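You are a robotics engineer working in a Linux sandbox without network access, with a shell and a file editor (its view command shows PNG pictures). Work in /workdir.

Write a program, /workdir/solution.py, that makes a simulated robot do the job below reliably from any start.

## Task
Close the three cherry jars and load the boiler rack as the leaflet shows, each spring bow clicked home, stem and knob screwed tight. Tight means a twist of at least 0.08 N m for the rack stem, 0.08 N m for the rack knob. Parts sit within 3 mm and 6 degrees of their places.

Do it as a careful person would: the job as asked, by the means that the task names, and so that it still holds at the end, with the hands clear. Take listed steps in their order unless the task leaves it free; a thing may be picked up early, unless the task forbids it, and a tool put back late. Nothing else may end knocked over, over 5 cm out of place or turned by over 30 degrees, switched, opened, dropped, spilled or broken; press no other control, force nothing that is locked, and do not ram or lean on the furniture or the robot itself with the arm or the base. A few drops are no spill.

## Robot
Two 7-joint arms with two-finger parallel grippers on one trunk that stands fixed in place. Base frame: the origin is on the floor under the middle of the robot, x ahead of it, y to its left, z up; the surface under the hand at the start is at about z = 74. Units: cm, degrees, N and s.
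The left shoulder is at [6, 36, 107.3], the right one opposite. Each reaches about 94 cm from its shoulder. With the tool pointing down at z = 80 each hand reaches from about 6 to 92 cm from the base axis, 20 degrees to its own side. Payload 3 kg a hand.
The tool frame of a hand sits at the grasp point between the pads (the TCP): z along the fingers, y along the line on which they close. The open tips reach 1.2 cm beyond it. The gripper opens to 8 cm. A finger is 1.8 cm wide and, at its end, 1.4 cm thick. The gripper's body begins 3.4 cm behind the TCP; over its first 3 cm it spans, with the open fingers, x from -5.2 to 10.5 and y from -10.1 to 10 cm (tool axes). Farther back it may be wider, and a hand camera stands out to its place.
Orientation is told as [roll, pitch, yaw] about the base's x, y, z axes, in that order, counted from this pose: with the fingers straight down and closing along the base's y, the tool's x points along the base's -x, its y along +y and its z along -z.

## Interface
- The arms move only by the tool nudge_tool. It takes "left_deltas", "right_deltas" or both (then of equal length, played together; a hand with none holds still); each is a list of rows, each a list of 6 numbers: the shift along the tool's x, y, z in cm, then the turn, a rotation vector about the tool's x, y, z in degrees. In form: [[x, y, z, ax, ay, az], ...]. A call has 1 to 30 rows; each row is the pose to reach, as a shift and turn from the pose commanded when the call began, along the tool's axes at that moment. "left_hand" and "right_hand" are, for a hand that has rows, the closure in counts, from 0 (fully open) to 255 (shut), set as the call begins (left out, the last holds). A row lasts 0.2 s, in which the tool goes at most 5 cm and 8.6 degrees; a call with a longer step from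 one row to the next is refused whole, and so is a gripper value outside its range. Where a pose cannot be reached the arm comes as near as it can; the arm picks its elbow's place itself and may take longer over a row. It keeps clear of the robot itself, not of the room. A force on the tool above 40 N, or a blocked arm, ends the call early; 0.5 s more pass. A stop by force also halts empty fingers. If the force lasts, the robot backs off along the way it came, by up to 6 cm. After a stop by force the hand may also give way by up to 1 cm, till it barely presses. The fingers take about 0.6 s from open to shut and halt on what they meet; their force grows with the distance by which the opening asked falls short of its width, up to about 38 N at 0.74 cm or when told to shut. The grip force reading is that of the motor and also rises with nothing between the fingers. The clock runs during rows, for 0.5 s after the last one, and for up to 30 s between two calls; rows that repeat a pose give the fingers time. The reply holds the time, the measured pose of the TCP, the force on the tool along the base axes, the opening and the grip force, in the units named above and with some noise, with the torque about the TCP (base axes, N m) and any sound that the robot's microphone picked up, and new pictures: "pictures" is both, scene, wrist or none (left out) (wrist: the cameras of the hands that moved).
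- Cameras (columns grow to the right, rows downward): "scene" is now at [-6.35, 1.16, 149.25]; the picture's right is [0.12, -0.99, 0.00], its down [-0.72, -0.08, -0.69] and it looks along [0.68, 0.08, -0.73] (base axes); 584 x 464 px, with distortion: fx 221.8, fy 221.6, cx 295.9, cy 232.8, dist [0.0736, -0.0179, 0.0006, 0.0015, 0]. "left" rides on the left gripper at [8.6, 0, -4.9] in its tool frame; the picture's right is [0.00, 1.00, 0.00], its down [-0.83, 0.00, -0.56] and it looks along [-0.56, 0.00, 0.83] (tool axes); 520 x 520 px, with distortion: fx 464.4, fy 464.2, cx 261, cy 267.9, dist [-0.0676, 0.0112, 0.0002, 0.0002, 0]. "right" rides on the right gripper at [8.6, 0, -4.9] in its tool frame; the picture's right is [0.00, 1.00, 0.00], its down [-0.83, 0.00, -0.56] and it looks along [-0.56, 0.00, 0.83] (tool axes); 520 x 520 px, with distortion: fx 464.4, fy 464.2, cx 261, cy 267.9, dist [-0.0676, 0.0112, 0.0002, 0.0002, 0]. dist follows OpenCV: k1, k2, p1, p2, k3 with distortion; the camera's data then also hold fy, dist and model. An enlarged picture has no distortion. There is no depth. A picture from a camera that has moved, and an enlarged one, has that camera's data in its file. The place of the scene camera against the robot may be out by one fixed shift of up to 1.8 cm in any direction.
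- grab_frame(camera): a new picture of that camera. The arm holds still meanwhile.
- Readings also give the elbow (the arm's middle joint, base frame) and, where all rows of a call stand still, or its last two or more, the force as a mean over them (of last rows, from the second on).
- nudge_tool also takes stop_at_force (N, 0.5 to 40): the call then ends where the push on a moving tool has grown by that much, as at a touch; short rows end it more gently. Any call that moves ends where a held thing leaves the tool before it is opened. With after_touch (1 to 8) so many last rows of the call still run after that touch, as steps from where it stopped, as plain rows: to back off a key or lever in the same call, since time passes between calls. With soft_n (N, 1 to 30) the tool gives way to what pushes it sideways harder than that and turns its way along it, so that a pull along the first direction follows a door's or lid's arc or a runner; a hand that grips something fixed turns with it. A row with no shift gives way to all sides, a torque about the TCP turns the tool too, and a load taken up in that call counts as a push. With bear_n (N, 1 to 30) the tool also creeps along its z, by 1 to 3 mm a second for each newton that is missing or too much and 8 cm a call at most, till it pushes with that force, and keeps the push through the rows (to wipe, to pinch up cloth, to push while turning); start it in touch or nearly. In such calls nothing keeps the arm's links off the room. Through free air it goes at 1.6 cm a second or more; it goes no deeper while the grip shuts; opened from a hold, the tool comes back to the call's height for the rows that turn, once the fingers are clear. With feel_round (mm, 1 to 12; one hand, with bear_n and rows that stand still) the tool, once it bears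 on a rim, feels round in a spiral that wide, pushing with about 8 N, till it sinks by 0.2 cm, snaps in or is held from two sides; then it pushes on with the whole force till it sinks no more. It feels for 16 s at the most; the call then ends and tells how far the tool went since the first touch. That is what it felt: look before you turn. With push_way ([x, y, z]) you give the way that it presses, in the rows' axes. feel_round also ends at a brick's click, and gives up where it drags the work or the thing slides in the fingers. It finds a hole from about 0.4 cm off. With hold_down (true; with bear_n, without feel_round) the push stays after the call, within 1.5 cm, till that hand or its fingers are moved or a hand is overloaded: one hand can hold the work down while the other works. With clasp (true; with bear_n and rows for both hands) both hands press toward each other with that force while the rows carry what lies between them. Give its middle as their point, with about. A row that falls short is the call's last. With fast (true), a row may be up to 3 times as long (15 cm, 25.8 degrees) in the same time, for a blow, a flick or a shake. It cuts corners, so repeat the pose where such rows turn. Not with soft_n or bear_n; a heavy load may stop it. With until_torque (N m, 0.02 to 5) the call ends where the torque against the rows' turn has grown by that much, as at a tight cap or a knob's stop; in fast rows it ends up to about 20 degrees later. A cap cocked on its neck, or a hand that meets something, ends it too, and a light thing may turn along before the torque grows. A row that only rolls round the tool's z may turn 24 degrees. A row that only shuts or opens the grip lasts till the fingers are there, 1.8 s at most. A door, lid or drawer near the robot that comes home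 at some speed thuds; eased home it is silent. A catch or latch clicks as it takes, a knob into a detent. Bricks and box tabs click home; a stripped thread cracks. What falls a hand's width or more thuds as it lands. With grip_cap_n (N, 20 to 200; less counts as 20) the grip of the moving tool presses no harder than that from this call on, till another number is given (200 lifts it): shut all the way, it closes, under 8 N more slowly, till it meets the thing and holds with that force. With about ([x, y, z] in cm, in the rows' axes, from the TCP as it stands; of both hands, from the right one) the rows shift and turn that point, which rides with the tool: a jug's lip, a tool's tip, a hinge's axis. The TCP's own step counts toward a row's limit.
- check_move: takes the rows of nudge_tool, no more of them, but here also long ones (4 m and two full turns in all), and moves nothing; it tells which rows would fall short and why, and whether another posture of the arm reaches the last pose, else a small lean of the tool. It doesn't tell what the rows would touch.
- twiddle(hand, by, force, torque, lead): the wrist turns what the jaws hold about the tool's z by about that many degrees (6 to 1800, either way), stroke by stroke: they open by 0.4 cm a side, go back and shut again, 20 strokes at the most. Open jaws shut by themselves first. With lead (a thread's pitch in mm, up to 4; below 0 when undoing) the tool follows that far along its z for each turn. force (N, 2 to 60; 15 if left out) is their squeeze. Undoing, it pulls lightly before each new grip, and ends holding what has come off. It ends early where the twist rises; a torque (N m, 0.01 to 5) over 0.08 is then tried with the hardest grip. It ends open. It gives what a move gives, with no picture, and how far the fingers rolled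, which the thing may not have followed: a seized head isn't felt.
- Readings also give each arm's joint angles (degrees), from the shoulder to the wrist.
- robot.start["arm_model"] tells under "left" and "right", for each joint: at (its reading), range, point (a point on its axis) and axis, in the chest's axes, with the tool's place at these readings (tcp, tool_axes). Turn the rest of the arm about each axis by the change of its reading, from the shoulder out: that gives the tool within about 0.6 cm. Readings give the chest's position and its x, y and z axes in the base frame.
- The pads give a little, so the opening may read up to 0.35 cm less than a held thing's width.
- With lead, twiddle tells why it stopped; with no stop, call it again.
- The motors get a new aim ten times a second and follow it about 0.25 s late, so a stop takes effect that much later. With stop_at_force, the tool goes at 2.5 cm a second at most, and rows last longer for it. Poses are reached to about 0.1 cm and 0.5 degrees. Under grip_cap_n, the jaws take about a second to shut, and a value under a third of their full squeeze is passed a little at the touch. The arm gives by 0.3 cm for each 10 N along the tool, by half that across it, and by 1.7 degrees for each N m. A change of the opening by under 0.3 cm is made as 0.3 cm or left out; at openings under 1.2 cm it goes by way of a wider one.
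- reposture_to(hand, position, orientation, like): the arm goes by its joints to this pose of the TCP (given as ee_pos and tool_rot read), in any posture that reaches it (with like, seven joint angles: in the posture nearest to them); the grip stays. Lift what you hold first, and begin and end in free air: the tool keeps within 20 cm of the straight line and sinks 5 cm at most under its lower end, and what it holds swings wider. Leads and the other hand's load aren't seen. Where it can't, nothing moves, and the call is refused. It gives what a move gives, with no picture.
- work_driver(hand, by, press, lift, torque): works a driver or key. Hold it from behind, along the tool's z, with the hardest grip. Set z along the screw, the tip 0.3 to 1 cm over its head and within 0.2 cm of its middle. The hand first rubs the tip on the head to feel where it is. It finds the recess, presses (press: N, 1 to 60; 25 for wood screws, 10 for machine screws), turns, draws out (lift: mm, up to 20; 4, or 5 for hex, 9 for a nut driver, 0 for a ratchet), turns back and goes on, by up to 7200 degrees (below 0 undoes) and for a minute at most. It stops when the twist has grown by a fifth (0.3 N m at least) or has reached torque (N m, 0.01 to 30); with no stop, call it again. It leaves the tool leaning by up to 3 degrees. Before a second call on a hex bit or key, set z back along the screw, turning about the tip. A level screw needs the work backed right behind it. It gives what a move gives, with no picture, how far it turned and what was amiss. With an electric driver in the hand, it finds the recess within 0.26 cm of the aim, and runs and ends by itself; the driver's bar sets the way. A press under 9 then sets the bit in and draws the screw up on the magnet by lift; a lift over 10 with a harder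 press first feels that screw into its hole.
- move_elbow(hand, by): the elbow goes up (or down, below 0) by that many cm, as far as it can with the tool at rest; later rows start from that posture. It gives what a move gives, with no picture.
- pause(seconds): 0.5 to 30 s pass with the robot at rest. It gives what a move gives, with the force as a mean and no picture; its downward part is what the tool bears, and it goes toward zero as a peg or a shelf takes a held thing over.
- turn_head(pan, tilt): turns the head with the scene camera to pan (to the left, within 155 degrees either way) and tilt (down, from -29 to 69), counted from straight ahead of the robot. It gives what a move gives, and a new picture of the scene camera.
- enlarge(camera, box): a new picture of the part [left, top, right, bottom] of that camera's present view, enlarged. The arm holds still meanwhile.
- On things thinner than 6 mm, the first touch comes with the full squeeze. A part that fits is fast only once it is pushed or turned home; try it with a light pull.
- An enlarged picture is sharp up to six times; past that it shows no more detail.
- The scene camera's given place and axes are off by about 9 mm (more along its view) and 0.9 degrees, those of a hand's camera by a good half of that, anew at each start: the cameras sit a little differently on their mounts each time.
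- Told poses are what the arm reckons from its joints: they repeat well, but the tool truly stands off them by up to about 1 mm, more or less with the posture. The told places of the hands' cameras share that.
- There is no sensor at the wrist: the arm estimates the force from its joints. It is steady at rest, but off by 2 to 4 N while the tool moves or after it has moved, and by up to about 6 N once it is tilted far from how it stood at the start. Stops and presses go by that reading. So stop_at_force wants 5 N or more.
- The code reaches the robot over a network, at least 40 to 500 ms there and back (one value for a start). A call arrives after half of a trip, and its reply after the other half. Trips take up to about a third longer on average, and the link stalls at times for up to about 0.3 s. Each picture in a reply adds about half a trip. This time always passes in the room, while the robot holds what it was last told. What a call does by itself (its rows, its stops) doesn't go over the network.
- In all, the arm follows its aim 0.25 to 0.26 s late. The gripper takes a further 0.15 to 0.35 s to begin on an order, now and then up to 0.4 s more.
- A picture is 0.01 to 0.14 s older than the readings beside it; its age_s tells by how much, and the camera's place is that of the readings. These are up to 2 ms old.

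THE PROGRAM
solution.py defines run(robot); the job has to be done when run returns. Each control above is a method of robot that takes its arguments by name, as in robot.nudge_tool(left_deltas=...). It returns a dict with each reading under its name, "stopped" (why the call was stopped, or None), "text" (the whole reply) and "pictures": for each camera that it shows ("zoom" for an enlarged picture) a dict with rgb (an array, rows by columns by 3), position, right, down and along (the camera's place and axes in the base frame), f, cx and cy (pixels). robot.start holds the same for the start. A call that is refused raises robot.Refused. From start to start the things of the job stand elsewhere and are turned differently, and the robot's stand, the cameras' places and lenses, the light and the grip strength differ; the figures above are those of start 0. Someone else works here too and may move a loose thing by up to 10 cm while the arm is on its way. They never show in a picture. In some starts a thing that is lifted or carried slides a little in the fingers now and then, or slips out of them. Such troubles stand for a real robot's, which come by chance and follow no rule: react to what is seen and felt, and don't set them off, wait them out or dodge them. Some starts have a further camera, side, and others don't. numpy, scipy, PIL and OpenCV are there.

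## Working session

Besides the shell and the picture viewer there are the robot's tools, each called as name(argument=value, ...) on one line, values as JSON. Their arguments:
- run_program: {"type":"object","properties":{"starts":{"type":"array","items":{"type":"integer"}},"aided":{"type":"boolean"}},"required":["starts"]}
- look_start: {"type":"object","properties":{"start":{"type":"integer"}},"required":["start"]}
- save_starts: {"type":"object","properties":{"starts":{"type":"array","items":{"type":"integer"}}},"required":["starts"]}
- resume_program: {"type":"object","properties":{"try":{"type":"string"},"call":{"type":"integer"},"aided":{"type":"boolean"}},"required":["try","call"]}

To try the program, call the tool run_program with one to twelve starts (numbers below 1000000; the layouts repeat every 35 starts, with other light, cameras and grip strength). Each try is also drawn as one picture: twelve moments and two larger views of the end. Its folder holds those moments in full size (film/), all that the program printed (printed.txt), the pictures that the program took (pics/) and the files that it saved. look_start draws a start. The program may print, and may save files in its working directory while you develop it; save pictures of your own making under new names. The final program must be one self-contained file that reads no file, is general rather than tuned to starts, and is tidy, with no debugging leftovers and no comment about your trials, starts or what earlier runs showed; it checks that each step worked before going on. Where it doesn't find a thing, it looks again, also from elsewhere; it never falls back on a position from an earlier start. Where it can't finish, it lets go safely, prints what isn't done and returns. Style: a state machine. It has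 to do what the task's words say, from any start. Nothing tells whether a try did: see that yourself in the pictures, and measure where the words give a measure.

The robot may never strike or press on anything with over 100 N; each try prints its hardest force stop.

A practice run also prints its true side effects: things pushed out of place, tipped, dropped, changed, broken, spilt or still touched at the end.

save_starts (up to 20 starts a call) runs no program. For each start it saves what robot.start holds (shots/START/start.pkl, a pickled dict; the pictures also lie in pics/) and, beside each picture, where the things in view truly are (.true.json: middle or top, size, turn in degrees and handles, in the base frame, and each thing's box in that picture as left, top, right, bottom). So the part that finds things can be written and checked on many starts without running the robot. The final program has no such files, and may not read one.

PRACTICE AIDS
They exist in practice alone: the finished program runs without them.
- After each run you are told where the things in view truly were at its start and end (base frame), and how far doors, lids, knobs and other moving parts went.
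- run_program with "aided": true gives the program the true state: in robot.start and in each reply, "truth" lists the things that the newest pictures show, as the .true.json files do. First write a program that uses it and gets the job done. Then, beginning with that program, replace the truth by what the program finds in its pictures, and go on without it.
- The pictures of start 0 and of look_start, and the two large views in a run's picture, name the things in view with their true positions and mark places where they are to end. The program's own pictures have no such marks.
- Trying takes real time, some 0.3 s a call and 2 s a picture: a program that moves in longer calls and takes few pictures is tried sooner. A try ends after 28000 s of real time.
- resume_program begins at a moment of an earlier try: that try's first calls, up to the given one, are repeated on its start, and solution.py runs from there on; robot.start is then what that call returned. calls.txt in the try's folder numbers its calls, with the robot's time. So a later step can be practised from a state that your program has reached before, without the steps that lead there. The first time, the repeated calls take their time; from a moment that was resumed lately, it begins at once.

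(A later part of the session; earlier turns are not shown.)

```bash
cd /workdir; cat dev/src/p5_plan.py
```

```text
# ------------------------------------------------------------------------------------------------
# How each part is held, and where it goes
# ------------------------------------------------------------------------------------------------

class Grip:
    """A family of grasps: tool poses in a part's frame, by spin and by tilt about the jaws' line.

    `at` is the point between the pads (or several), its z toward the hand; the tips go `depth`
    past it. A tilt below 0 leans the hand toward its camera. With `skews` the hand also comes in
    askew (`entries`), and the part turns square to the pads (`poses`) as they close.
    """

    def __init__(self, at, depth, spins, tilts, widths, opening, release, skews=np.eye(4)):
        self.widths, self.opening, self.release = widths, opening, release
        tilts = np.array(tilts, float)
        past = (depth - 0.9 * np.abs(np.sin(np.radians(tilts)))) / np.cos(np.radians(tilts))
        spun = (at.reshape(-1, 1, 4, 4) @ move(az=spins)).reshape(-1, 1, 1, 4, 4)
        skews = skews.reshape(-1, 1, 4, 4)
        tilted = DOWN @ move(ay=tilts) @ move(z=past - 1.2)
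        self.entries, self.poses = (
            (spun @ turns @ tilted).reshape(-1, len(tilts), 4, 4)
            for turns in (skews, np.broadcast_to(np.eye(4), skews.shape)))
        askew = norm(steps_of(inv(self.poses) @ self.entries)[..., 3:], axis=-1)
        self.costs = np.abs(tilts) / 15 + 0.5 * (tilts != 0) + askew / 8


ANY_SPIN = np.arange(0, 360, 15)
ROD_TILTS = [0, -30, 30, -45, 45]  # a rod slips into the pads' groove from lesser tilts
GRIPS = {
    JAR: Grip(move(z=5.7), 1.2, ANY_SPIN, [0, -12, 12, -24, 24], (5.0, 5.9), 7.8, 7.0),
    RING: Grip(move(4.12, 0, 0.12), 0.7, [0, 180], [0, -10, 10, -20, 20], (0.7, 1.3), 3.0, 2.2),
    LID: Grip(move(z=0.7), 0.5, ANY_SPIN, [0, -10, 10, -20, 20], (5.4, 5.9), 7.4, 7.0),
    BOW: Grip(move(z=0.1), 0.9, [90, -90], [0, -8, -16, -24], (6.4, 7.0), 8.0, 7.8),
    STEM: Grip(move(z=11.7), 1.2, ANY_SPIN, ROD_TILTS, (1.2, 1.7), 4.0, 3.0),
    KNOB: Grip(move(z=3.0), 1.2, ANY_SPIN, [0, -15, 15], (3.5, 4.1), 6.0, 5.5),
    THERMOMETER: Grip(move(z=15.0), 1.2, ANY_SPIN, ROD_TILTS, (1.0, 1.6), 4.0, 3.0),
}


def sideways(z, camera):
    """Points on a part's axis to take it by from its y, the camera up (1) or down (-1) the axis."""
    return move(z=z, ax=-90) @ move(az=np.multiply(camera, 90))


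def lying(z, depth, widths, opening):
    """All sorts of grasps of a round part that lies on its side."""
    return Grip(sideways(z, 1), depth, [0, 180], [0, -30, 30], widths, opening, opening,
                skews=move(az=[0, -20, 20, -40, 40]))


# A ring that lies on something flat is taken with the very tips.
LOW_TAB = Grip(move(4.12, 0, 0.12), 0.3, [0, 180], [0], (0.7, 1.3), 3.0, 2.2)
# A part that lies on its side or upside down is taken so and given to the other hand.
TO_HAND_OVER = {
    JAR: Grip(sideways(2.6, -1), 1.2, [0], [0, -12], (4.8, 5.6), 7.8, 7.0),
    LID: Grip(move(z=0.5, ax=180), 0.5, ANY_SPIN, [0, -10, 10, -20, 20], (5.4, 5.9), 7.4, 7.4),
    BOW: Grip(np.concatenate([sideways([-2.2], -1), move(z=-2.2, az=[90, -90]) @ move(ax=180)]),
              0.38, [0], [0, -12], (6.4, 7.0), 8.0, 8.0),
    STEM: Grip(sideways([6, 4, 8, 3], [-1, -1, -1, 1]), 0.6, [0], [0], (1.2, 1.7), 3.6, 3.6),
    KNOB: Grip(np.concatenate([sideways([0.45], -1), move(z=0.5, az=ANY_SPIN) @ move(ax=180)]),
               0.7, [0], [0], (1.7, 2.2), 4.0, 4.0),
    THERMOMETER: Grip(sideways([8, 5.5, 11, 5.5], [-1, -1, -1, 1]), 0.5, [0], [0], (0.9, 1.5),
                      3.6, 3.6),
}
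# Where none of that can be done, a part is first laid down elsewhere: a bow pinched by its
# strip, a ring by its wall.
PINCH = Grip(move([0, 0.85, -0.85, 3.29, -3.29], 0.6, [0, 0.17, 0.17, -1.15, -1.15], ax=-90)
             @ move(az=[0, -22, 22, -87, 87]), 0.7, [0, 180], np.arange(-18, 43, 6), (-1, 0.6),
             1.5, 1.5, skews=move(0, 0, 0, *grid([0, -7, 7], [0], [0, -9, 9]).T))
WALL = Grip(move(az=np.arange(45, 316, 15)) @ move(2.5, 0, 0.12), 0.3, [90, -90],
            [0, -15, 15, -30, 30], (0.2, 0.9), 1.8, 1.8)
TO_LAY_DOWN = {
    JAR: [GRIPS[JAR], lying([3.5, 1.5, 5.5], 1.2, (4.8, 7.2), 8.0)],
    RING: [WALL],
    LID: [GRIPS[LID], TO_HAND_OVER[LID]],
    BOW: [PINCH],
    STEM: [lying([7, 5, 9, 3, 11, 12.5], 0.6, (1.2, 1.7), 4.2)],
    KNOB: [GRIPS[KNOB], lying([2.65], 1.2, (3.5, 4.1), 7.0)],
    THERMOMETER: [lying([8, 5, 11, 2.5, 13.5, 1, 15.5], 0.5, (0.9, 1.6), 4.2)],
}

# In the leaflet's order: what each part goes on and where, how far above that place it first
# meets it, the push (N) that puts it home, and the depth that is then left to screw.
Step = namedtuple("Step", "base places entry push thread", defaults=[0])
STEPS = {
    JAR: Step(RACK, COLLARS, 1.6, 8),
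    RING: Step(JAR, [move(z=7.4)], 0.8, 0),
    LID: Step(JAR, [move(z=7.65)], 0.6, 7),
    BOW: Step(JAR, [move(z=8.93, az=90)], 3.0, 26),
    STEM: Step(RACK, [move(z=1.8)], 1.4, 6, 0.5),
    KNOB: Step(STEM, [move(z=13)], 1.2, 6, 0.8),
    THERMOMETER: Step(RACK, [SOCKET], 3.5, 7),
}
SET_DOWN = Step(None, [], 0, 6)
DETOUR_COST = 4
HEMMED_IN = 18  # the cost of a grasp that has no room
Push = namedtuple("Push", "cost arm start shift")


class Plan(namedtuple("Plan", "cost part arm grip index seat then", defaults=[None])):
    """An arm takes a part with one grasp of a grip, to a seat or `then` to the other hand."""

    @property
    def grasp(self):
        return self.grip.poses[self.index]

    @property
    def entry(self):
        return self.part.pose @ self.grip.entries[self.index]

    @property
    def way(self):
        """The steepest way up from the entry that keeps the part between the jaws."""
        across = self.entry[:3, 1]
        return unit(UP - across * across[2])

    def holds(self):
        return self.grip.widths[0] < self.arm.width < self.grip.widths[1] and not self.arm.emptied

    def engaged(self):
        """Whether a part that screws or clicks on sits on its seat, and so must not be lifted."""
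        if self.part.shape not in (BOW, STEM, KNOB) or self.then or not self.seat.base:
            return False
        off = inv(self.seat.pose) @ self.part.pose
        askew = self.part.shape is BOW and abs(off[1, 0]) > 0.17
        return norm(off[:2, 3]) < 0.5 and off[2, 3] < 1.1 and off[2, 2] > 0.995 and not askew


class Seat:
    """A place for a part: on a base, or (with no base) a spare spot on the table."""

    def __init__(self, base, local):
        self.base, self.local = base, local

    @property
    def pose(self):
        return self.base.pose @ self.local if self.base else self.local


def cheapest(plans):
    return min(plans, key=lambda plan: plan.cost)


class Planner:
    def __init__(self, world, arms):
        self.world, self.arms, self.table = world, arms, None
        self.failed = []  # tool poses at which a grasp came to nothing

    def other(self, arm):
        return self.arms[1 - self.arms.index(arm)]

    def open_seats(self, shape):
        step, done = STEPS[shape], [part for part in self.world.all(shape) if part.done]
        seats = [Seat(base, local) for base in self.world.all(step.base) for local in step.places]
        return [seat for seat in seats if all(apart(seat.pose, part.pose) > 2 for part in done)]

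    def viewpoint(self, arms, target, distance, tilt=15, roll=None):
        """The arm and the tool pose from which best to look at a point."""
        turns, best = grid(ANY_SPIN, [-20, -10, 0, 15, 30]), (np.inf, None, None)
        for arm in arms:
            tools = move(az=turns[:, 0]) @ DOWN @ move(ay=turns[:, 1])
            tools = move(*(target - place(tools @ arm.mount, [0, 0, distance])[:, 0]).T) @ tools
            wanted = arm.roll - arm.mid_roll if roll is None else roll
            costs = (np.abs(turns[:, 1] - tilt) / 15 + arm.parked() + arm.strain(tools)
                     + np.abs(arm.posture(tools).roll - wanted) / (150 if roll is None else 25))
            for index in np.argsort(costs):
                if costs[index] >= best[0]:
                    break
                tool = tools[index:index + 1]
                cost = (costs[index] + crowding(self.world.gaps(arm, tool, 8) - 1.5)[0]
                        + 3 * self.world.hidden(target + [[0, 0, 3]], origin(tool @ arm.mount))[0])
                best = min(best, (cost, arm, tool[0]), key=lambda entry: entry[0])
        return best[1:]

    def path(self, arm, goal):
        """The lowest way to a goal that keeps clear of everything."""
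        for height in np.append(np.arange(min(arm.aim[2, 3], goal[2, 3]), 112, 3), 112):
            up, across, down = arm.route(goal, height)
            if self.world.gaps(arm, across[::-2], arm.width).min() > 2:
                break
        return np.concatenate([up, across, down])

    def put_costs(self, arm, part, grip, tools, seat):
        costs = self.world.effort(arm, tools, grip.release, part, seat.pose)
        if seat.base and part.shape in (JAR, STEM, THERMOMETER):
            fine = np.isfinite(costs)
            mouth = place(seat.pose, circles((0.6, STEPS[part.shape].entry + 0.6)))
            costs[fine] += 4 * self.world.hidden(mouth, origin(tools[fine] @ arm.mount), part)
        return costs

    def futility(self, tools):
        return sum(15 * (norm(tools - tool, axis=(1, 2)) < 0.8) for tool in self.failed)

    def best_pick(self, arm, part, grip, later=0):
        """The least cost of picking a part, with the later costs of each grasp, and that grasp."""
        tools, costs = (part.pose @ grip.entries).reshape(-1, 4, 4), (grip.costs + later).ravel()
        costs = costs + self.futility(tools)
        least, best = costs + arm.strain(tools), (np.inf, 0)
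        for some in np.array_split(least.argsort(), len(tools) // 20 + 1):
            if least[some[0]] < best[0]:
                efforts = self.world.effort(arm, tools[some], grip.opening, part, part.pose)
                best = min(best, *zip(costs[some] + efforts, some))
        return best[0], np.unravel_index(best[1], grip.costs.shape)

    def straight(self, arm, part, seat, grip, put_costs):
        """The plan that takes a part to a seat in an arm's grip, from the other hand if need be."""
        cost, index = self.best_pick(arm, part, grip, put_costs)
        plan = Plan(cost + 0.7 * arm.parked(), part, arm, grip, index, seat)
        if part.pose[2, 2] > 0.7 or part.shape is RING:
            return plan
        costs, giving = (put_costs + grip.costs)[0], TO_HAND_OVER[part.shape]
        taking = Plan(costs.min(), part, arm, grip, (0, costs.argmin()), seat)
        cost, index = self.best_pick(self.other(arm), part, giving, taking.cost)
        return cheapest([Plan(cost, part, self.other(arm), giving, index, None, taking), plan])

    def direct(self, parts, seats):
        """The best plan for each of some like parts (rows) and each seat (columns)."""
        shape, columns = parts[0].shape, []
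        for seat in seats:
            ways = []
            for arm, grip in product(self.arms, [GRIPS[shape], LOW_TAB][:1 + (shape is RING)]):
                costs = self.put_costs(arm, parts[0], grip, seat.pose @ grip.poses, seat)
                # A ring held the other way round is hard to see; other parts go on at any spin.
                costs = costs + [[0], [3]] if shape is RING else costs.min(0, keepdims=True)
                ways.append((arm, grip, costs + 5 * (grip is LOW_TAB)))
            columns.append([cheapest(self.straight(arm, part, seat, grip, costs)
                                     for arm, grip, costs in ways) for part in parts])
        return list(zip(*columns))

    def ahead(self):
        """A planner for the table as it will be once the jars stand in the rack."""
        jars = [Thing(JAR, pose, 0.1) for pose in self.world.all(RACK)[0].pose @ COLLARS]
        lids = [Thing(LID, jar.pose @ STEPS[LID].places[0], 0.1) for jar in jars]
        others = [thing for thing in self.world.things if thing.shape not in (JAR, RING, LID)]
        return Planner(World(jars + lids + others), self.arms)

    def spare_poses(self, plan):
        """Poses in which a plan's hand may rest its part on the roomiest bare places."""
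        part, poses = plan.part, []
        rest = levelled(part.shape, DOWN @ inv(plan.grip.poses[plan.index[0], 0]))
        body = place(rest, part.shape.skin)
        rest = move(az=np.arange(0, 360, 45)) @ move(*-body.mean(0)[:2], -body[:, 2].min()) @ rest
        spots = move(*grid(np.arange(36, 69, 4), np.arange(-44, 45, 4)).T, TABLE_Z)
        bare = colour_match(self.table, {"wood": circles((1, 0), (3, 0), (6, 0))}, spots) > 0.7
        room = cKDTree(self.world.points(but=part)[:, :2]).query(origin(spots)[:, :2])[0]
        strain = plan.arm.strain(spots[:, None] @ rest @ plan.grasp).min(1)
        merit = np.minimum(room, 13) - 0.08 * np.abs(spots[:, 1, 3]) - 20 * ~bare - strain
        for _ in range(4):
            poses += list(spots[merit.argmax()] @ rest)
            merit[apart(spots, spots[merit.argmax()]) < 14] -= 10
        return np.array(poses)

    def aside(self, plan, spares, later=0):
        """The plan changed so that its part goes down on the table, at the best of some poses."""
        tools = move(z=0.4) @ spares @ plan.grasp
        costs = later + self.world.effort(plan.arm, tools, plan.grip.release, plan.part, spares[0])
        return plan._replace(cost=costs.min(), seat=Seat(None, spares[costs.argmin()]), then=None)

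    def detours(self, part, seat, later):
        """Plans that lay a part down where it is easier to take, going by the planner `later`."""
        for grip, arm in product(TO_LAY_DOWN[part.shape], self.arms):
            cost, index = self.best_pick(arm, part, grip)
            if np.isfinite(cost):
                plan = Plan(cost, part, arm, grip, index, None)
                spares = self.spare_poses(plan)
                sequels = later.direct([Thing(part.shape, pose, 0.1) for pose in spares], [seat])
                yield self.aside(plan, spares, cost + DETOUR_COST + np.array([
                    sequel.cost for sequel, in sequels]))

    def share_out(self, parts):
        """A plan for each of some like parts, each to a seat of its own."""
        seats = self.open_seats(parts[0].shape)
        table = self.direct(parts, seats)
        costs = [[min(plan.cost, 1000) - 20 * (apart(plan.part.pose, seat.pose) < 2)
                  for plan, seat in zip(row, seats)] for row in table]
        return [table[row][column] for row, column in zip(*linear_sum_assignment(costs))]

    def eased(self, plan, later):
        """The plan, or a detour for its part where that comes cheaper."""
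        if plan.cost < 2 * DETOUR_COST:
            return plan
        return cheapest([plan, *self.detours(plan.part, (plan.then or plan).seat, later)])

    def plan(self, parts):
        """The next move for some like parts. Bows leave their corners before jars hem them in."""
        if parts[0].shape is JAR and not self.world.missing(BOW):
            later = self.ahead()
            for plan in later.share_out(self.world.all(BOW)):
                eased = self.eased(plan, later)
                if eased is not plan:
                    return eased
        plans = self.share_out(parts)
        if cheapest(plans).cost > 2 * DETOUR_COST:
            plans = [self.eased(plan, self) for plan in plans]
        return cheapest(plans)

    def pushes(self, part):
        """Ways to push a low part into the open with shut fingers, if no grasp has room."""
        points = part.points()
        if points[:, 2].max() > TABLE_Z + 4.4 or any(
                self.best_pick(arm, part, grip)[0] < HEMMED_IN
                for grip, arm in product(TO_LAY_DOWN[part.shape], self.arms)):
            return
        others = cKDTree(self.world.points(but=part))
        offsets, spins = grid([0, -0.6, 0.6], np.arange(0, 360, 45)).T
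        for bearing in move(az=ANY_SPIN):
            way = bearing[:3, 0]
            blocked = [self.world.inside(points + way * step / 4, part) for step in range(24)]
            if max(blocked) > blocked[0] + 3:
                continue
            rear = points[points @ way < np.min(points @ way) + 0.5].mean(0)
            starts = move(*rear[:2], TABLE_Z + 1.5) @ bearing @ move(-2.4, offsets, az=spins) @ DOWN
            strokes = move(*np.outer(np.linspace(0, 7, 7), way).T)[:, None] @ starts
            room = others.query(points + 5 * way)[0].clip(0, 4).mean()
            for arm in self.arms:
                costs = self.world.effort(arm, strokes, 0, part, part.pose).max(0)
                costs += self.futility(starts)
                if costs.min() < HEMMED_IN:
                    yield Push(costs.min() - 2 * room, arm, starts[costs.argmin()], 7 * way)

    def best_spin(self, plan):
        """The seat of a held part, spun as far as its symmetry allows to suit the arm."""
        part, seat = plan.part, plan.seat
        if not seat.base:
            return seat
        spins = move(az=np.arange(0, 360, part.shape.period or 7.5))
        costs = self.put_costs(plan.arm, part, plan.grip, seat.pose @ spins @ inv(part.local), seat)
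        if np.isinf(costs.min()):
            raise Snag(f"there is no room to put the {part.shape.name} in place")
        return Seat(seat.base, seat.local @ spins[costs.argmin()])

    def meeting(self, plan):
        """The pose in free air at which a part changes hands, and the plan from there on."""
        giver, taking, options = plan.arm, plan.then, []
        hand = np.vstack([HAND.skin, *(place(inv(giver.pose) @ pose, FINGER.skin)
                                       for _, pose in giver.fingers())])
        places = move(*grid([40, 44, 48, 52], [-6, 0, 6], [97, 102, 107]).T)[:, None]
        for spin in range(len(taking.grip.poses)):
            then = taking._replace(index=(spin, taking.index[1]))
            room = hand_gaps(place(inv(then.grasp) @ plan.grasp, hand), then.grip.opening).min()
            if room > 0.1:
                # Each hand comes from its own side, and as far as may be from above.
                across = giver.side * unit((then.grasp - plan.grasp)[:3, 2])
                level = move(0, 0, 0, *unit(np.cross(across, [0, 1, 0]) + [1e-6, 0, 0])
                             * np.degrees(np.arccos(across[1].clip(-1, 1))))
                poses = (places @ move(ay=ANY_SPIN) @ level).reshape(-1, 4, 4)
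                costs = crowding(room) + norm(origin(poses) - [46, 0, 97], axis=1) / 15
                costs += apart(poses, self.world.all(RACK)[0].pose) < 12
                for each in (plan, then):
                    costs += each.arm.strain(poses @ each.grasp) + 4 * (poses @ each.grasp)[:, 2, 2]
                options += [(costs[index], poses[index], then) for index in costs.argsort()[:36]]
        options = [(cost + sum(crowding(self.world.gaps(each.arm, (pose @ each.grasp)[None], 8))[0]
                               for each in (plan, then)), pose, then)
                   for cost, pose, then in sorted(options, key=lambda option: option[0])[:60]]
        if not options or np.isinf(min(option[0] for option in options)):
            raise Snag(f"the hands can't meet to pass the {plan.part.shape.name}")
        return min(options, key=lambda option: option[0])[1:]
```

```bash
cd /workdir; cat dev/src/p6_job.py
```

```text
# ------------------------------------------------------------------------------------------------
# The job
# ------------------------------------------------------------------------------------------------

WORK_AREA = np.array([(24, -65), (112, 72)])
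SEARCH_SPOTS = grid([40, 62, 84], [-42, -14, 14, 42])
# The last joint's roll and the tool's tilt, for views of one spot from three sides.
THREE_SIDES = ((0, 30), (-100, 0), (100, 0))
# The same with the distance, for the views that calibrate a hand's camera.
CALIBRATION_VIEWS = ((-120, 15, 28), (-70, 0, 17), (-25, 30, 26), (25, -10, 17), (70, 0, 27),
                     (120, 15, 18))
MOVED = 10.0  # the doubt about a thing that someone has moved
FAINT = 0.15  # how well a stray part has to show at least
THREAD_PITCH, TIGHT = 1.25, 0.12  # mm and N m
MOST_SETBACKS, MOST_PLANS = 9, 14  # between one part in its place and the next


class Job:
    """The state machine. Each state is a method that returns the next one."""

    def __init__(self, robot):
        self.robot = robot
        self.arms = [Arm(robot, name) for name in ("left", "right")]
        self.world = World()
        self.planner = Planner(self.world, self.arms)
        self.uncalibrated = list(self.arms)
        self.finder = self.search  # the state that is next to look for what is missing
        self.last_seen = {}        # where that was, by shape
        self.clicked = set()       # the jars on which a bow has clicked
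        self.plan, self.pushes = None, []
        self.setbacks = self.plans = self.misses = 0

    def run(self):
        state = self.survey
        while state:
            try:
                state = state()
            except (Snag, self.robot.Refused) as snag:
                print(f"{state.__name__}: {snag}")
                self.setbacks += 1
                state = (self.recover if self.setbacks <= MOST_SETBACKS else
                         self.let_go if self.setbacks <= MOST_SETBACKS + 2 else None)
        self.report()

    # Helpers

    @property
    def rack(self):
        return self.world.all(RACK)[0]

    def lacking(self):
        shapes = (LEAFLET, RACK, *STEPS) if self.uncalibrated else (RACK, *STEPS)
        return [shape for shape in shapes if self.world.missing(shape)]

    def doubtful(self):
        return [thing for thing in self.world.things if thing.doubt > 0.2 and not thing.reviewed]

    def forget(self, thing):
        self.last_seen[thing.shape] = thing.middle()
        self.world.things.remove(thing)

    def lose(self, thing, finder):
        """Give up on where a thing is, and on trusting its neighbours to be where they were."""
        self.forget(thing)
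        self.world.unsettle(thing.middle())
        self.finder = finder

    def miss_rack(self):
        self.rack.doubt = MOVED
        raise Snag("the rack isn't where it was")

    def carrying(self):
        return self.plan and self.world.held_by(self.plan.arm)

    def step(self):
        return STEPS[self.plan.part.shape] if self.plan.seat.base else SET_DOWN

    def travel(self, arm, goal, alone=True):
        if alone:
            self.park(self.planner.other(arm))
        if norm(steps_of(inv(arm.aim) @ goal) * [1, 1, 0.2, 0.3, 0.3, 0.3]) < 2:
            arm.slide(goal)
        else:
            arm.raise_elbow()
            arm.follow(self.planner.path(arm, goal))

    def park(self, arm):
        if not arm.parked():
            self.travel(arm, arm.park, alone=False)
            if np.abs(arm.joints - PARK_JOINTS)[:5].max() > 60:
                arm.unwind()

    def look_at(self, target, distance, arms=None, **wishes):
        """An empty hand's view of a point, or None if no hand can get one."""
        arms = [arm for arm in arms or self.arms if not self.world.held_by(arm)]
        arm, tool = self.planner.viewpoint(arms, target, distance, **wishes)
        if arm is None:
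            return None
        self.travel(arm, tool)
        if arm.width < 7.5:
            arm.grip(8)
        return arm.look()

    def look_round(self, target, distance):
        """Views of a point from three sides, each taken as it is needed."""
        return filter(None, (self.look_at(target, distance, roll=roll, tilt=tilt)
                             for roll, tilt in THREE_SIDES))

    def look_from_head(self):
        """The whole table from the head's camera, joined from six enlargements."""
        whole = self.robot.grab_frame(camera="scene")["pictures"]["scene"]
        lens, tiles = View.of(whole), []
        for xs, zs in (((22, 66), (0, 10)), ((62, 118), (0, 18))):
            for ys in ((-68, -20), (-22, 26), (24, 72)):
                pixels = lens.project(grid(xs, ys, TABLE_Z + np.array(zs))).clip(0, lens.size)
                box = np.hstack([pixels.min(0), pixels.max(0)]).astype(int).tolist()
                reply = self.robot.enlarge(camera="scene", box=box)
                tiles.append(View.of(reply["pictures"]["zoom"]))
        return View.from_above(tiles, WORK_AREA[0] - [4, 10], WORK_AREA[1] + [38, 13])

    def spots(self, shape):
        """Points all over the table, from where a missing thing is likeliest to be outward."""
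        likely = [self.last_seen.get(shape), *map(origin, self.world.hints(shape))]
        spots = np.vstack([point[:2] for point in likely if point is not None][:1] + [SEARCH_SPOTS])
        return np.insert(spots[norm(spots - spots[0], axis=1).argsort()], 2, TABLE_Z + 3, axis=1)

    def scan(self, shape, spot, distance, reach, *hunches):
        """The likeliest pose of a stray part about a spot, and how well it shows."""
        views = list(self.look_round(spot, distance))
        if len(views) < 2:
            return None, 0
        seats = [seat.pose @ move(z=STEPS[shape].thread) for seat in self.planner.open_seats(shape)
                 if all(apart(seat.pose, tool) > 0.3 for tool in self.planner.failed)]
        homes = [pose for pose in self.world.hints(shape) if not self.world.overlaps(shape, pose)]
        places = ([pose for pose in poses if apart(pose, move(*spot)) < reach]
                  for poses in (seats, homes))
        return find_stray(views, shape, self.world.screens(), spot, reach, *places, hunches)

    # States: finding things

    def survey(self):
        for arm in self.arms:
            if not arm.parked():
                arm.follow(np.concatenate(arm.route(arm.park, 110)))
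        self.planner.table = self.look_from_head()
        self.world.discover(self.planner.table, *WORK_AREA, doubt=5)
        return self.search if self.world.missing(RACK) else self.anchor

    def anchor(self):
        """Take the head camera's offset out of the survey, by a first close look at the rack."""
        surveyed = self.rack.pose
        view = self.look_at(self.rack.middle(), 42)
        if not view or not self.world.measure(view, self.rack, [6.5, 6.5, 1.5, 0, 0, 8]):
            self.forget(self.rack)
            return self.search
        shift = move(*origin(self.rack.pose - surveyed)[:2])
        self.planner.table.camera = shift @ self.planner.table.camera
        for thing in self.world.things:
            thing.pose, thing.doubt = shift @ thing.pose, 2.5
        self.rack.pose = move(*origin(shift @ surveyed), az=heading(self.rack.pose))
        return self.search if self.lacking() else self.choose

    def search(self):
        """Look over the table with the hands' cameras for things that rest as they usually do."""
        self.finder, spots = self.seek, self.spots(self.lacking()[0])
        for roll, tilt in THREE_SIDES:
            for spot in spots:
                view = self.look_at(spot, 38, roll=roll, tilt=tilt)
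                if view:
                    self.world.discover(view, spot[:2] - 22, spot[:2] + 22, doubt=1.5)
                if not self.lacking():
                    return self.choose
            if not self.world.missing(RACK):
                return self.choose
        return self.let_go

    def seek(self):
        """Look for a part that may lie anywhere and any way up."""
        shape = self.lacking()[0]
        spots, best = self.spots(shape), (0, None)
        for spot in spots:
            pose, merit = self.scan(shape, spot, 42, 20)
            if merit > FAINT:
                pose, merit = self.scan(shape, place(pose, shape.centre)[0], 30, 6, pose)
            if merit > FAINT:
                merit -= min(apart(pose, move(*spots[0])), 12) / 100
                best = max(best, (merit, pose), key=lambda find: find[0])
            # The more has gone wrong, the clearer a find has to be to end the search.
            if best[0] > FAINT + self.setbacks / 30:
                break
        if best[1] is None:
            print(f"A {shape.name} can't be found.")
            return self.let_go
        self.world.things.append(Thing(shape, best[1], 0.1))
        if apart(best[1], self.rack.pose) < RACK.radius:
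            self.world.things[-1].attach(self.rack)
        return self.choose

    def follow_rack(self):
        """Find the rack again, with all that stands in it, after it has been moved."""
        rack, last = self.rack, self.rack.pose
        for view in self.look_round(rack.middle(), 45):
            rack.pose = fit(view, RACK, last, [12, 12, 0, 0, 0, 30], self.world.screens(rack)).pose
            if self.world.measure(view, rack, [1, 1, 0, 0, 0, 5]):
                rack.doubt = 1
                self.world.unsettle(rack.middle())
                return self.choose
            rack.pose = last
        if not any(thing.carrier is rack for thing in self.world.things):
            self.forget(rack)
        raise Snag("the rack is lost from sight")

    def calibrate(self):
        """Find how a hand's camera sits on its mount, from views all round the rack."""
        arm, rack, views, poses = self.uncalibrated[0], self.rack, [], []
        for roll, tilt, distance in CALIBRATION_VIEWS:
            view = self.look_at(rack.middle(), distance, [arm], roll=roll * arm.side, tilt=tilt)
            if view:
                found = fit(view, RACK, rack.pose, [2, 2, 2, 2, 2, 4], self.world.screens(rack))
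                if found.support < SOUGHT[RACK].support:
                    self.miss_rack()
                views.append(view)
                poses.append(found.pose)
        if len(views) < 4:
            raise Snag(f"the {arm.name} hand can't get round the rack")
        error, pose, misfit = camera_error(views, poses)
        if misfit > 0.12:
            rack.pose = move(*origin(poses[-1])[:2], TABLE_Z, az=heading(poses[-1]))
            raise Snag("the views of the rack disagree")
        arm.camera_error, rack.pose, rack.doubt = arm.camera_error @ error, pose, 0.1
        self.uncalibrated.remove(arm)
        return self.choose

    def review(self):
        """Take a close look at a thing whose place is in doubt, and at its neighbours."""
        thing = min(self.doubtful(), key=lambda thing: thing.middle()[1])
        target = np.append(thing.middle()[:2], min(thing.middle()[2], TABLE_Z + 6))
        for wishes in ({}, {"roll": -100, "tilt": 0}, {"roll": 100, "tilt": 0}):
            view = self.look_at(target, 32 + thing.shape.radius / 2, **wishes)
            if view:
                self.world.refresh(view)
            if thing.doubt < 0.2:
                return self.choose
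        thing.reviewed = True
        if thing is self.rack:
            self.miss_rack()
        if thing.shape not in (LEAFLET, BOWL):
            self.forget(thing)
        return self.choose

    def choose(self):
        """Decide what comes next."""
        if self.world.missing(RACK):
            return self.search
        if self.rack.doubt == MOVED:
            return self.follow_rack
        if self.uncalibrated:
            return self.calibrate
        if self.doubtful():
            return self.review
        if self.carrying():
            return self.hand_over if self.plan.then else self.carry
        if self.lacking():
            return self.finder
        self.finder, self.last_seen, self.plans = self.search, {}, self.plans + 1
        for shape in STEPS:
            parts = self.world.to_do(shape)
            if parts and self.plans <= MOST_PLANS:
                self.plan = self.planner.plan([part for part in parts if part.carrier] or parts)
                if self.plan.cost > HEMMED_IN:
                    self.pushes = list(self.planner.pushes(self.plan.part))
                    if self.pushes:
                        return self.push_free
                if np.isfinite(self.plan.cost):
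                    return self.regrip if self.plan.engaged() else self.locate
                print(f"No hand can get a {shape.name} to its place.")
                break
        return self.let_go

    # States: one part

    def push_free(self):
        """Push a part that is hemmed in out into the open, and look for it there."""
        _, arm, start, shift = cheapest(self.pushes)
        self.planner.failed.append(start)
        arm.grip(0)
        self.travel(arm, move(z=6) @ start)
        arm.slide(start, pace=0.5, stop_at_force=8)
        arm.slide(move(*shift) @ arm.aim, pace=0.5, stop_at_force=8)
        arm.slide(move(*6 * UP - shift / 10) @ arm.aim, pace=1)
        self.lose(self.plan.part, self.seek)
        return self.choose

    def locate(self):
        """Come down over the part, for as long as each look finds it where the last one did."""
        plan, arm, part = self.plan, self.plan.arm, self.plan.part
        sway = 8 if part.shape in (STEM, THERMOMETER) and lean(part.pose) < 30 else 0
        low = (part.points()[:, 2].max() + 2.5 - plan.entry[2, 3]) / plan.way[2]
        tools = move(*np.outer(low + np.arange(10), plan.way).T) @ plan.entry
        low += np.argmax(self.world.gaps(arm, tools, arm.width) > 0.3)
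        for rise in (low + 5, low, low, low):
            before = part.pose
            self.travel(arm, move(*rise * plan.way) @ plan.entry)
            view = arm.look()
            if (self.world.share(view, part) > 0.25
                    and not self.world.measure(view, part, [1, 1, 0.1, sway, sway, 8])):
                self.lose(part, self.seek if self.setbacks else self.search)
                raise Snag(f"the {part.shape.name} isn't where it was")
            if self.world.turn_over(view, part):
                return self.choose
            if apart(before, part.pose) > 0.8:
                self.world.unsettle(part.middle())
                return self.choose
            if rise == low and apart(before, part.pose) < 0.15:
                return self.grasp
        raise Snag(f"the {part.shape.name} doesn't keep still")

    def close_on(self, plan, way):
        """Go to the grasp from back along `way`, and take the part."""
        arm, part, goal = plan.arm, plan.part, plan.entry
        if abs(arm.width - plan.grip.opening) > 0.15:
            arm.grip(plan.grip.opening)
        arm.slide(move(*way * dot(origin(arm.aim - goal), way)) @ goal)
        arm.slide(goal, pace=0.5, stop_at_force=8)
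        reached = norm(origin(arm.pose - goal)) < 0.35
        if reached:
            arm.grip(0)
        if not plan.holds():
            self.planner.failed.append(goal)
            if not part.in_hand():
                self.lose(part, self.seek)
            raise Snag(f"the fingers {'missed' if reached else 'ran into something short of'} "
                       f"the {part.shape.name}")
        part.carrier, part.local, self.misses = arm, inv(plan.grasp), 0

    def grasp(self):
        self.close_on(self.plan, self.plan.way)
        self.plan.arm.slide(move(z=5) @ self.plan.arm.aim, pace=1)
        return self.hand_over if self.plan.then else self.carry

    def hand_over(self):
        """Pass the part, in free air, to the hand that can put it in place."""
        giving, giver, part = self.plan, self.plan.arm, self.plan.part
        pose, taking = self.planner.meeting(giving)
        self.travel(giver, pose @ giving.grasp)
        taking.arm.grip(taking.grip.opening)
        self.travel(taking.arm, taking.entry @ move(z=-16), alone=False)
        for back in (9, 4):
            taking.arm.slide(taking.entry @ move(z=-back))
            view = taking.arm.look()
            view.screens += giver.fingers()
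            self.world.measure(view, part, [0.8, 0.4, 0.8, 3, 12, 3], giver.pose)
        self.close_on(taking, -taking.entry[:3, 2])
        self.plan = taking
        giver.grip(giving.grip.release)
        giver.slide(giver.aim @ move(z=-10))
        return self.carry

    def carry(self):
        """Bring the part over its seat, and line the two up by sight."""
        self.plan = self.plan._replace(seat=self.planner.best_spin(self.plan))
        arm, part, seat = self.plan.arm, self.plan.part, self.plan.seat
        low = self.step().entry + 0.8
        high = max(low + 3, TABLE_Z + 13 - seat.pose[2, 3] if part.shape is STEM else 0)
        self.travel(arm, move(z=high) @ seat.pose @ inv(part.local))
        for _ in range(4):
            self.line_up(arm.look())
            settled = apart(part.pose, seat.pose) < 0.15 and (part.pose - seat.pose)[2, 3] < low + 1
            self.bring(part.pose[2, 3] - seat.pose[2, 3])
            if settled:
                break
            self.bring(low, pace=0.5, stop_at_force=8)
        return self.insert

    def line_up(self, view):
        """Measure both the part in the fingers and what it goes on."""
        arm, part, base = self.plan.arm, self.plan.part, self.plan.seat.base
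        if not self.plan.holds():
            raise Snag(f"the {part.shape.name} has slipped out")
        pinched = self.plan.grip is PINCH
        spans = [0.8, 0.2, 0.5, 8, 12, 8] if pinched else [0.5, 0.1, 0.5, 1.5, 6, 1.5]
        seen = sight(view, part.shape, part.pose).share < 0.15 or any(
            self.world.measure(view, part, np.multiply(spans, scale), arm.pose) for scale in (1, 3))
        if not base:
            return
        if not seen:
            raise Snag(f"the {part.shape.name} isn't seen in the fingers")
        if (self.world.share(view, self.rack) > 0.06
                and not self.world.measure(view, self.rack, [0.6, 0.6, 0, 0, 0, 2])):
            self.miss_rack()
        if base is not self.rack and self.world.share(view, base) > 0.25:
            self.world.measure(view, base, [0.2, 0.2, 0, 0, 0, 0])

    def bring(self, rise, **options):
        """Move the held part to so far above its seat."""
        arm, part = self.plan.arm, self.plan.part
        return arm.slide(move(z=rise) @ self.plan.seat.pose @ inv(part.local), **options)

    def insert(self):
        """Push the part home, as told by its height or, for a bow, by the click."""
        arm, part, seat, step = self.plan.arm, self.plan.part, self.plan.seat, self.step()
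        for _ in range(2):
            depth = 0.2 + 0.03 * step.push if step.push else -0.03
            self.bring(-depth, pace=0.25, stop_at_force=max(step.push, 6))
            if "snap" in arm.reply.get("heard", ""):
                self.clicked.add(seat.base)
            low = (part.pose - seat.pose)[2, 3] < step.thread + (0.28 if step.push else 0.16)
            if not seat.base or (seat.base in self.clicked if part.shape is BOW else low):
                return self.release
        raise Snag(f"the {part.shape.name} didn't go home")

    def release(self):
        arm, part, seat = self.plan.arm, self.plan.part, self.plan.seat
        part.attach(seat.base)
        if self.step().thread and lean(arm.pose) < 2 and apart(arm.pose, part.pose) < 0.2:
            return self.tighten
        arm.grip(self.plan.grip.release)
        arm.slide(move(z=part.points()[:, 2].max() + 2.5 - arm.aim[2, 3]) @ arm.aim, pace=1)
        if not seat.base:
            self.lose(part, self.seek)
            return self.choose
        return self.regrip if self.step().thread else self.check

    def regrip(self):
        """Take a part that sits on its seat straight from above, to screw or push it home."""
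        arm, part, grip, seat = self.plan.arm, self.plan.part, self.plan.grip, self.plan.seat
        if self.step().thread:
            part.pose = move(z=(part.pose - seat.pose)[2, 3]) @ seat.pose
        tools = part.pose @ grip.poses[:, 0]
        costs = self.world.effort(arm, tools, grip.opening, part, part.pose)
        costs += np.abs(arm.posture(tools).roll - arm.roll + arm.mid_roll) / 150
        self.plan = self.plan._replace(index=(costs.argmin(), 0))
        self.travel(arm, move(z=6) @ self.plan.entry)
        self.close_on(self.plan, UP)
        if self.step().thread:
            return self.release
        turn = 180 * (abs(wrap(heading(part.pose) - heading(seat.pose))) > 90)
        self.plan = self.plan._replace(seat=Seat(seat.base, seat.local @ move(az=turn)))
        return self.insert

    def tighten(self):
        arm, part = self.plan.arm, self.plan.part
        stops = (arm.twiddle(by=720, lead=THREAD_PITCH, torque=TIGHT) for _ in range(6))
        tight = any("torque" in stop for stop in stops)
        arm.grip(self.plan.grip.opening)
        part.pose = self.plan.seat.pose
        arm.slide(move(z=5) @ arm.aim, pace=1)
        if not tight:
            self.lose(part, self.seek)
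            raise Snag(f"the {part.shape.name} doesn't get tight")
        return self.check

    def check(self):
        """Look whether the part sits in its place, from other sides too if it doesn't show."""
        arm, part, seat = self.plan.arm, self.plan.part, self.plan.seat
        arm.slide(move(z=4) @ arm.aim)
        part.pose, off = seat.pose, np.full(6, np.inf)
        for view in chain([arm.look()], self.look_round(part.middle(), 26)):
            self.world.measure(view, self.rack, [0.4, 0.4, 0, 0, 0, 2])
            if self.world.measure(view, part, [0.5, 0.5, 0.5, 5, 5, 8]):
                off = steps_of(inv(seat.pose) @ part.pose)
                break
        if norm(off[:3]) > 0.28 or norm(off[3:]) > 5:
            self.lose(part, self.seek)
            raise Snag(f"the {part.shape.name} doesn't sit right")
        level = next(local for local in STEPS[part.shape].places if apart(local, seat.local) < 1)
        part.local = level @ move(*(inv(level) @ seat.local @ motion(off))[:2, 3])
        part.done, self.setbacks, self.plans, self.planner.failed = True, 0, 0, []
        return self.choose

    # States: when something goes wrong, and at the end

    def recover(self):
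        """Draw back. A part in hand gets a second try, and then goes down on the table."""
        for arm in self.arms:
            if not arm.parked() and not self.world.held_by(arm):
                arm.grip(min(arm.width + 1.5, 8))
                arm.slide(arm.aim @ move(z=-7) if lean(arm.aim) > 35 else arm.lifted(7), pace=1)
        if self.carrying():
            plan = self.plan
            plan.arm.slide(plan.arm.lifted(0 if plan.then else 5), pace=1)
            self.misses += 1
            if not plan.holds():
                self.lose(plan.part, self.seek)
            elif self.misses == 2:
                self.world.unsettle(plan.part.middle())
                self.plan = self.planner.aside(plan, self.planner.spare_poses(plan))
                return self.carry
        return self.choose

    def let_go(self):
        """Put down what is in hand, and take both hands clear."""
        if self.carrying() and self.plan.holds():
            self.plan = self.planner.aside(self.plan, self.planner.spare_poses(self.plan))
            self.travel(self.plan.arm, move(z=4) @ self.plan.seat.pose @ inv(self.plan.part.local))
            self.insert()
            self.release()
        for arm in self.arms:
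            self.park(arm)
        return None

    def report(self):
        left = [(shape, SOUGHT[shape].count - sum(part.done for part in self.world.all(shape)))
                for shape in STEPS]
        undone = ", ".join(f"{count} x {shape.name}" for shape, count in left if count)
        print(f"Not in place: {undone}." if undone else "The jars are closed, the rack is loaded.")


def run(robot):
    Job(robot).run()
```

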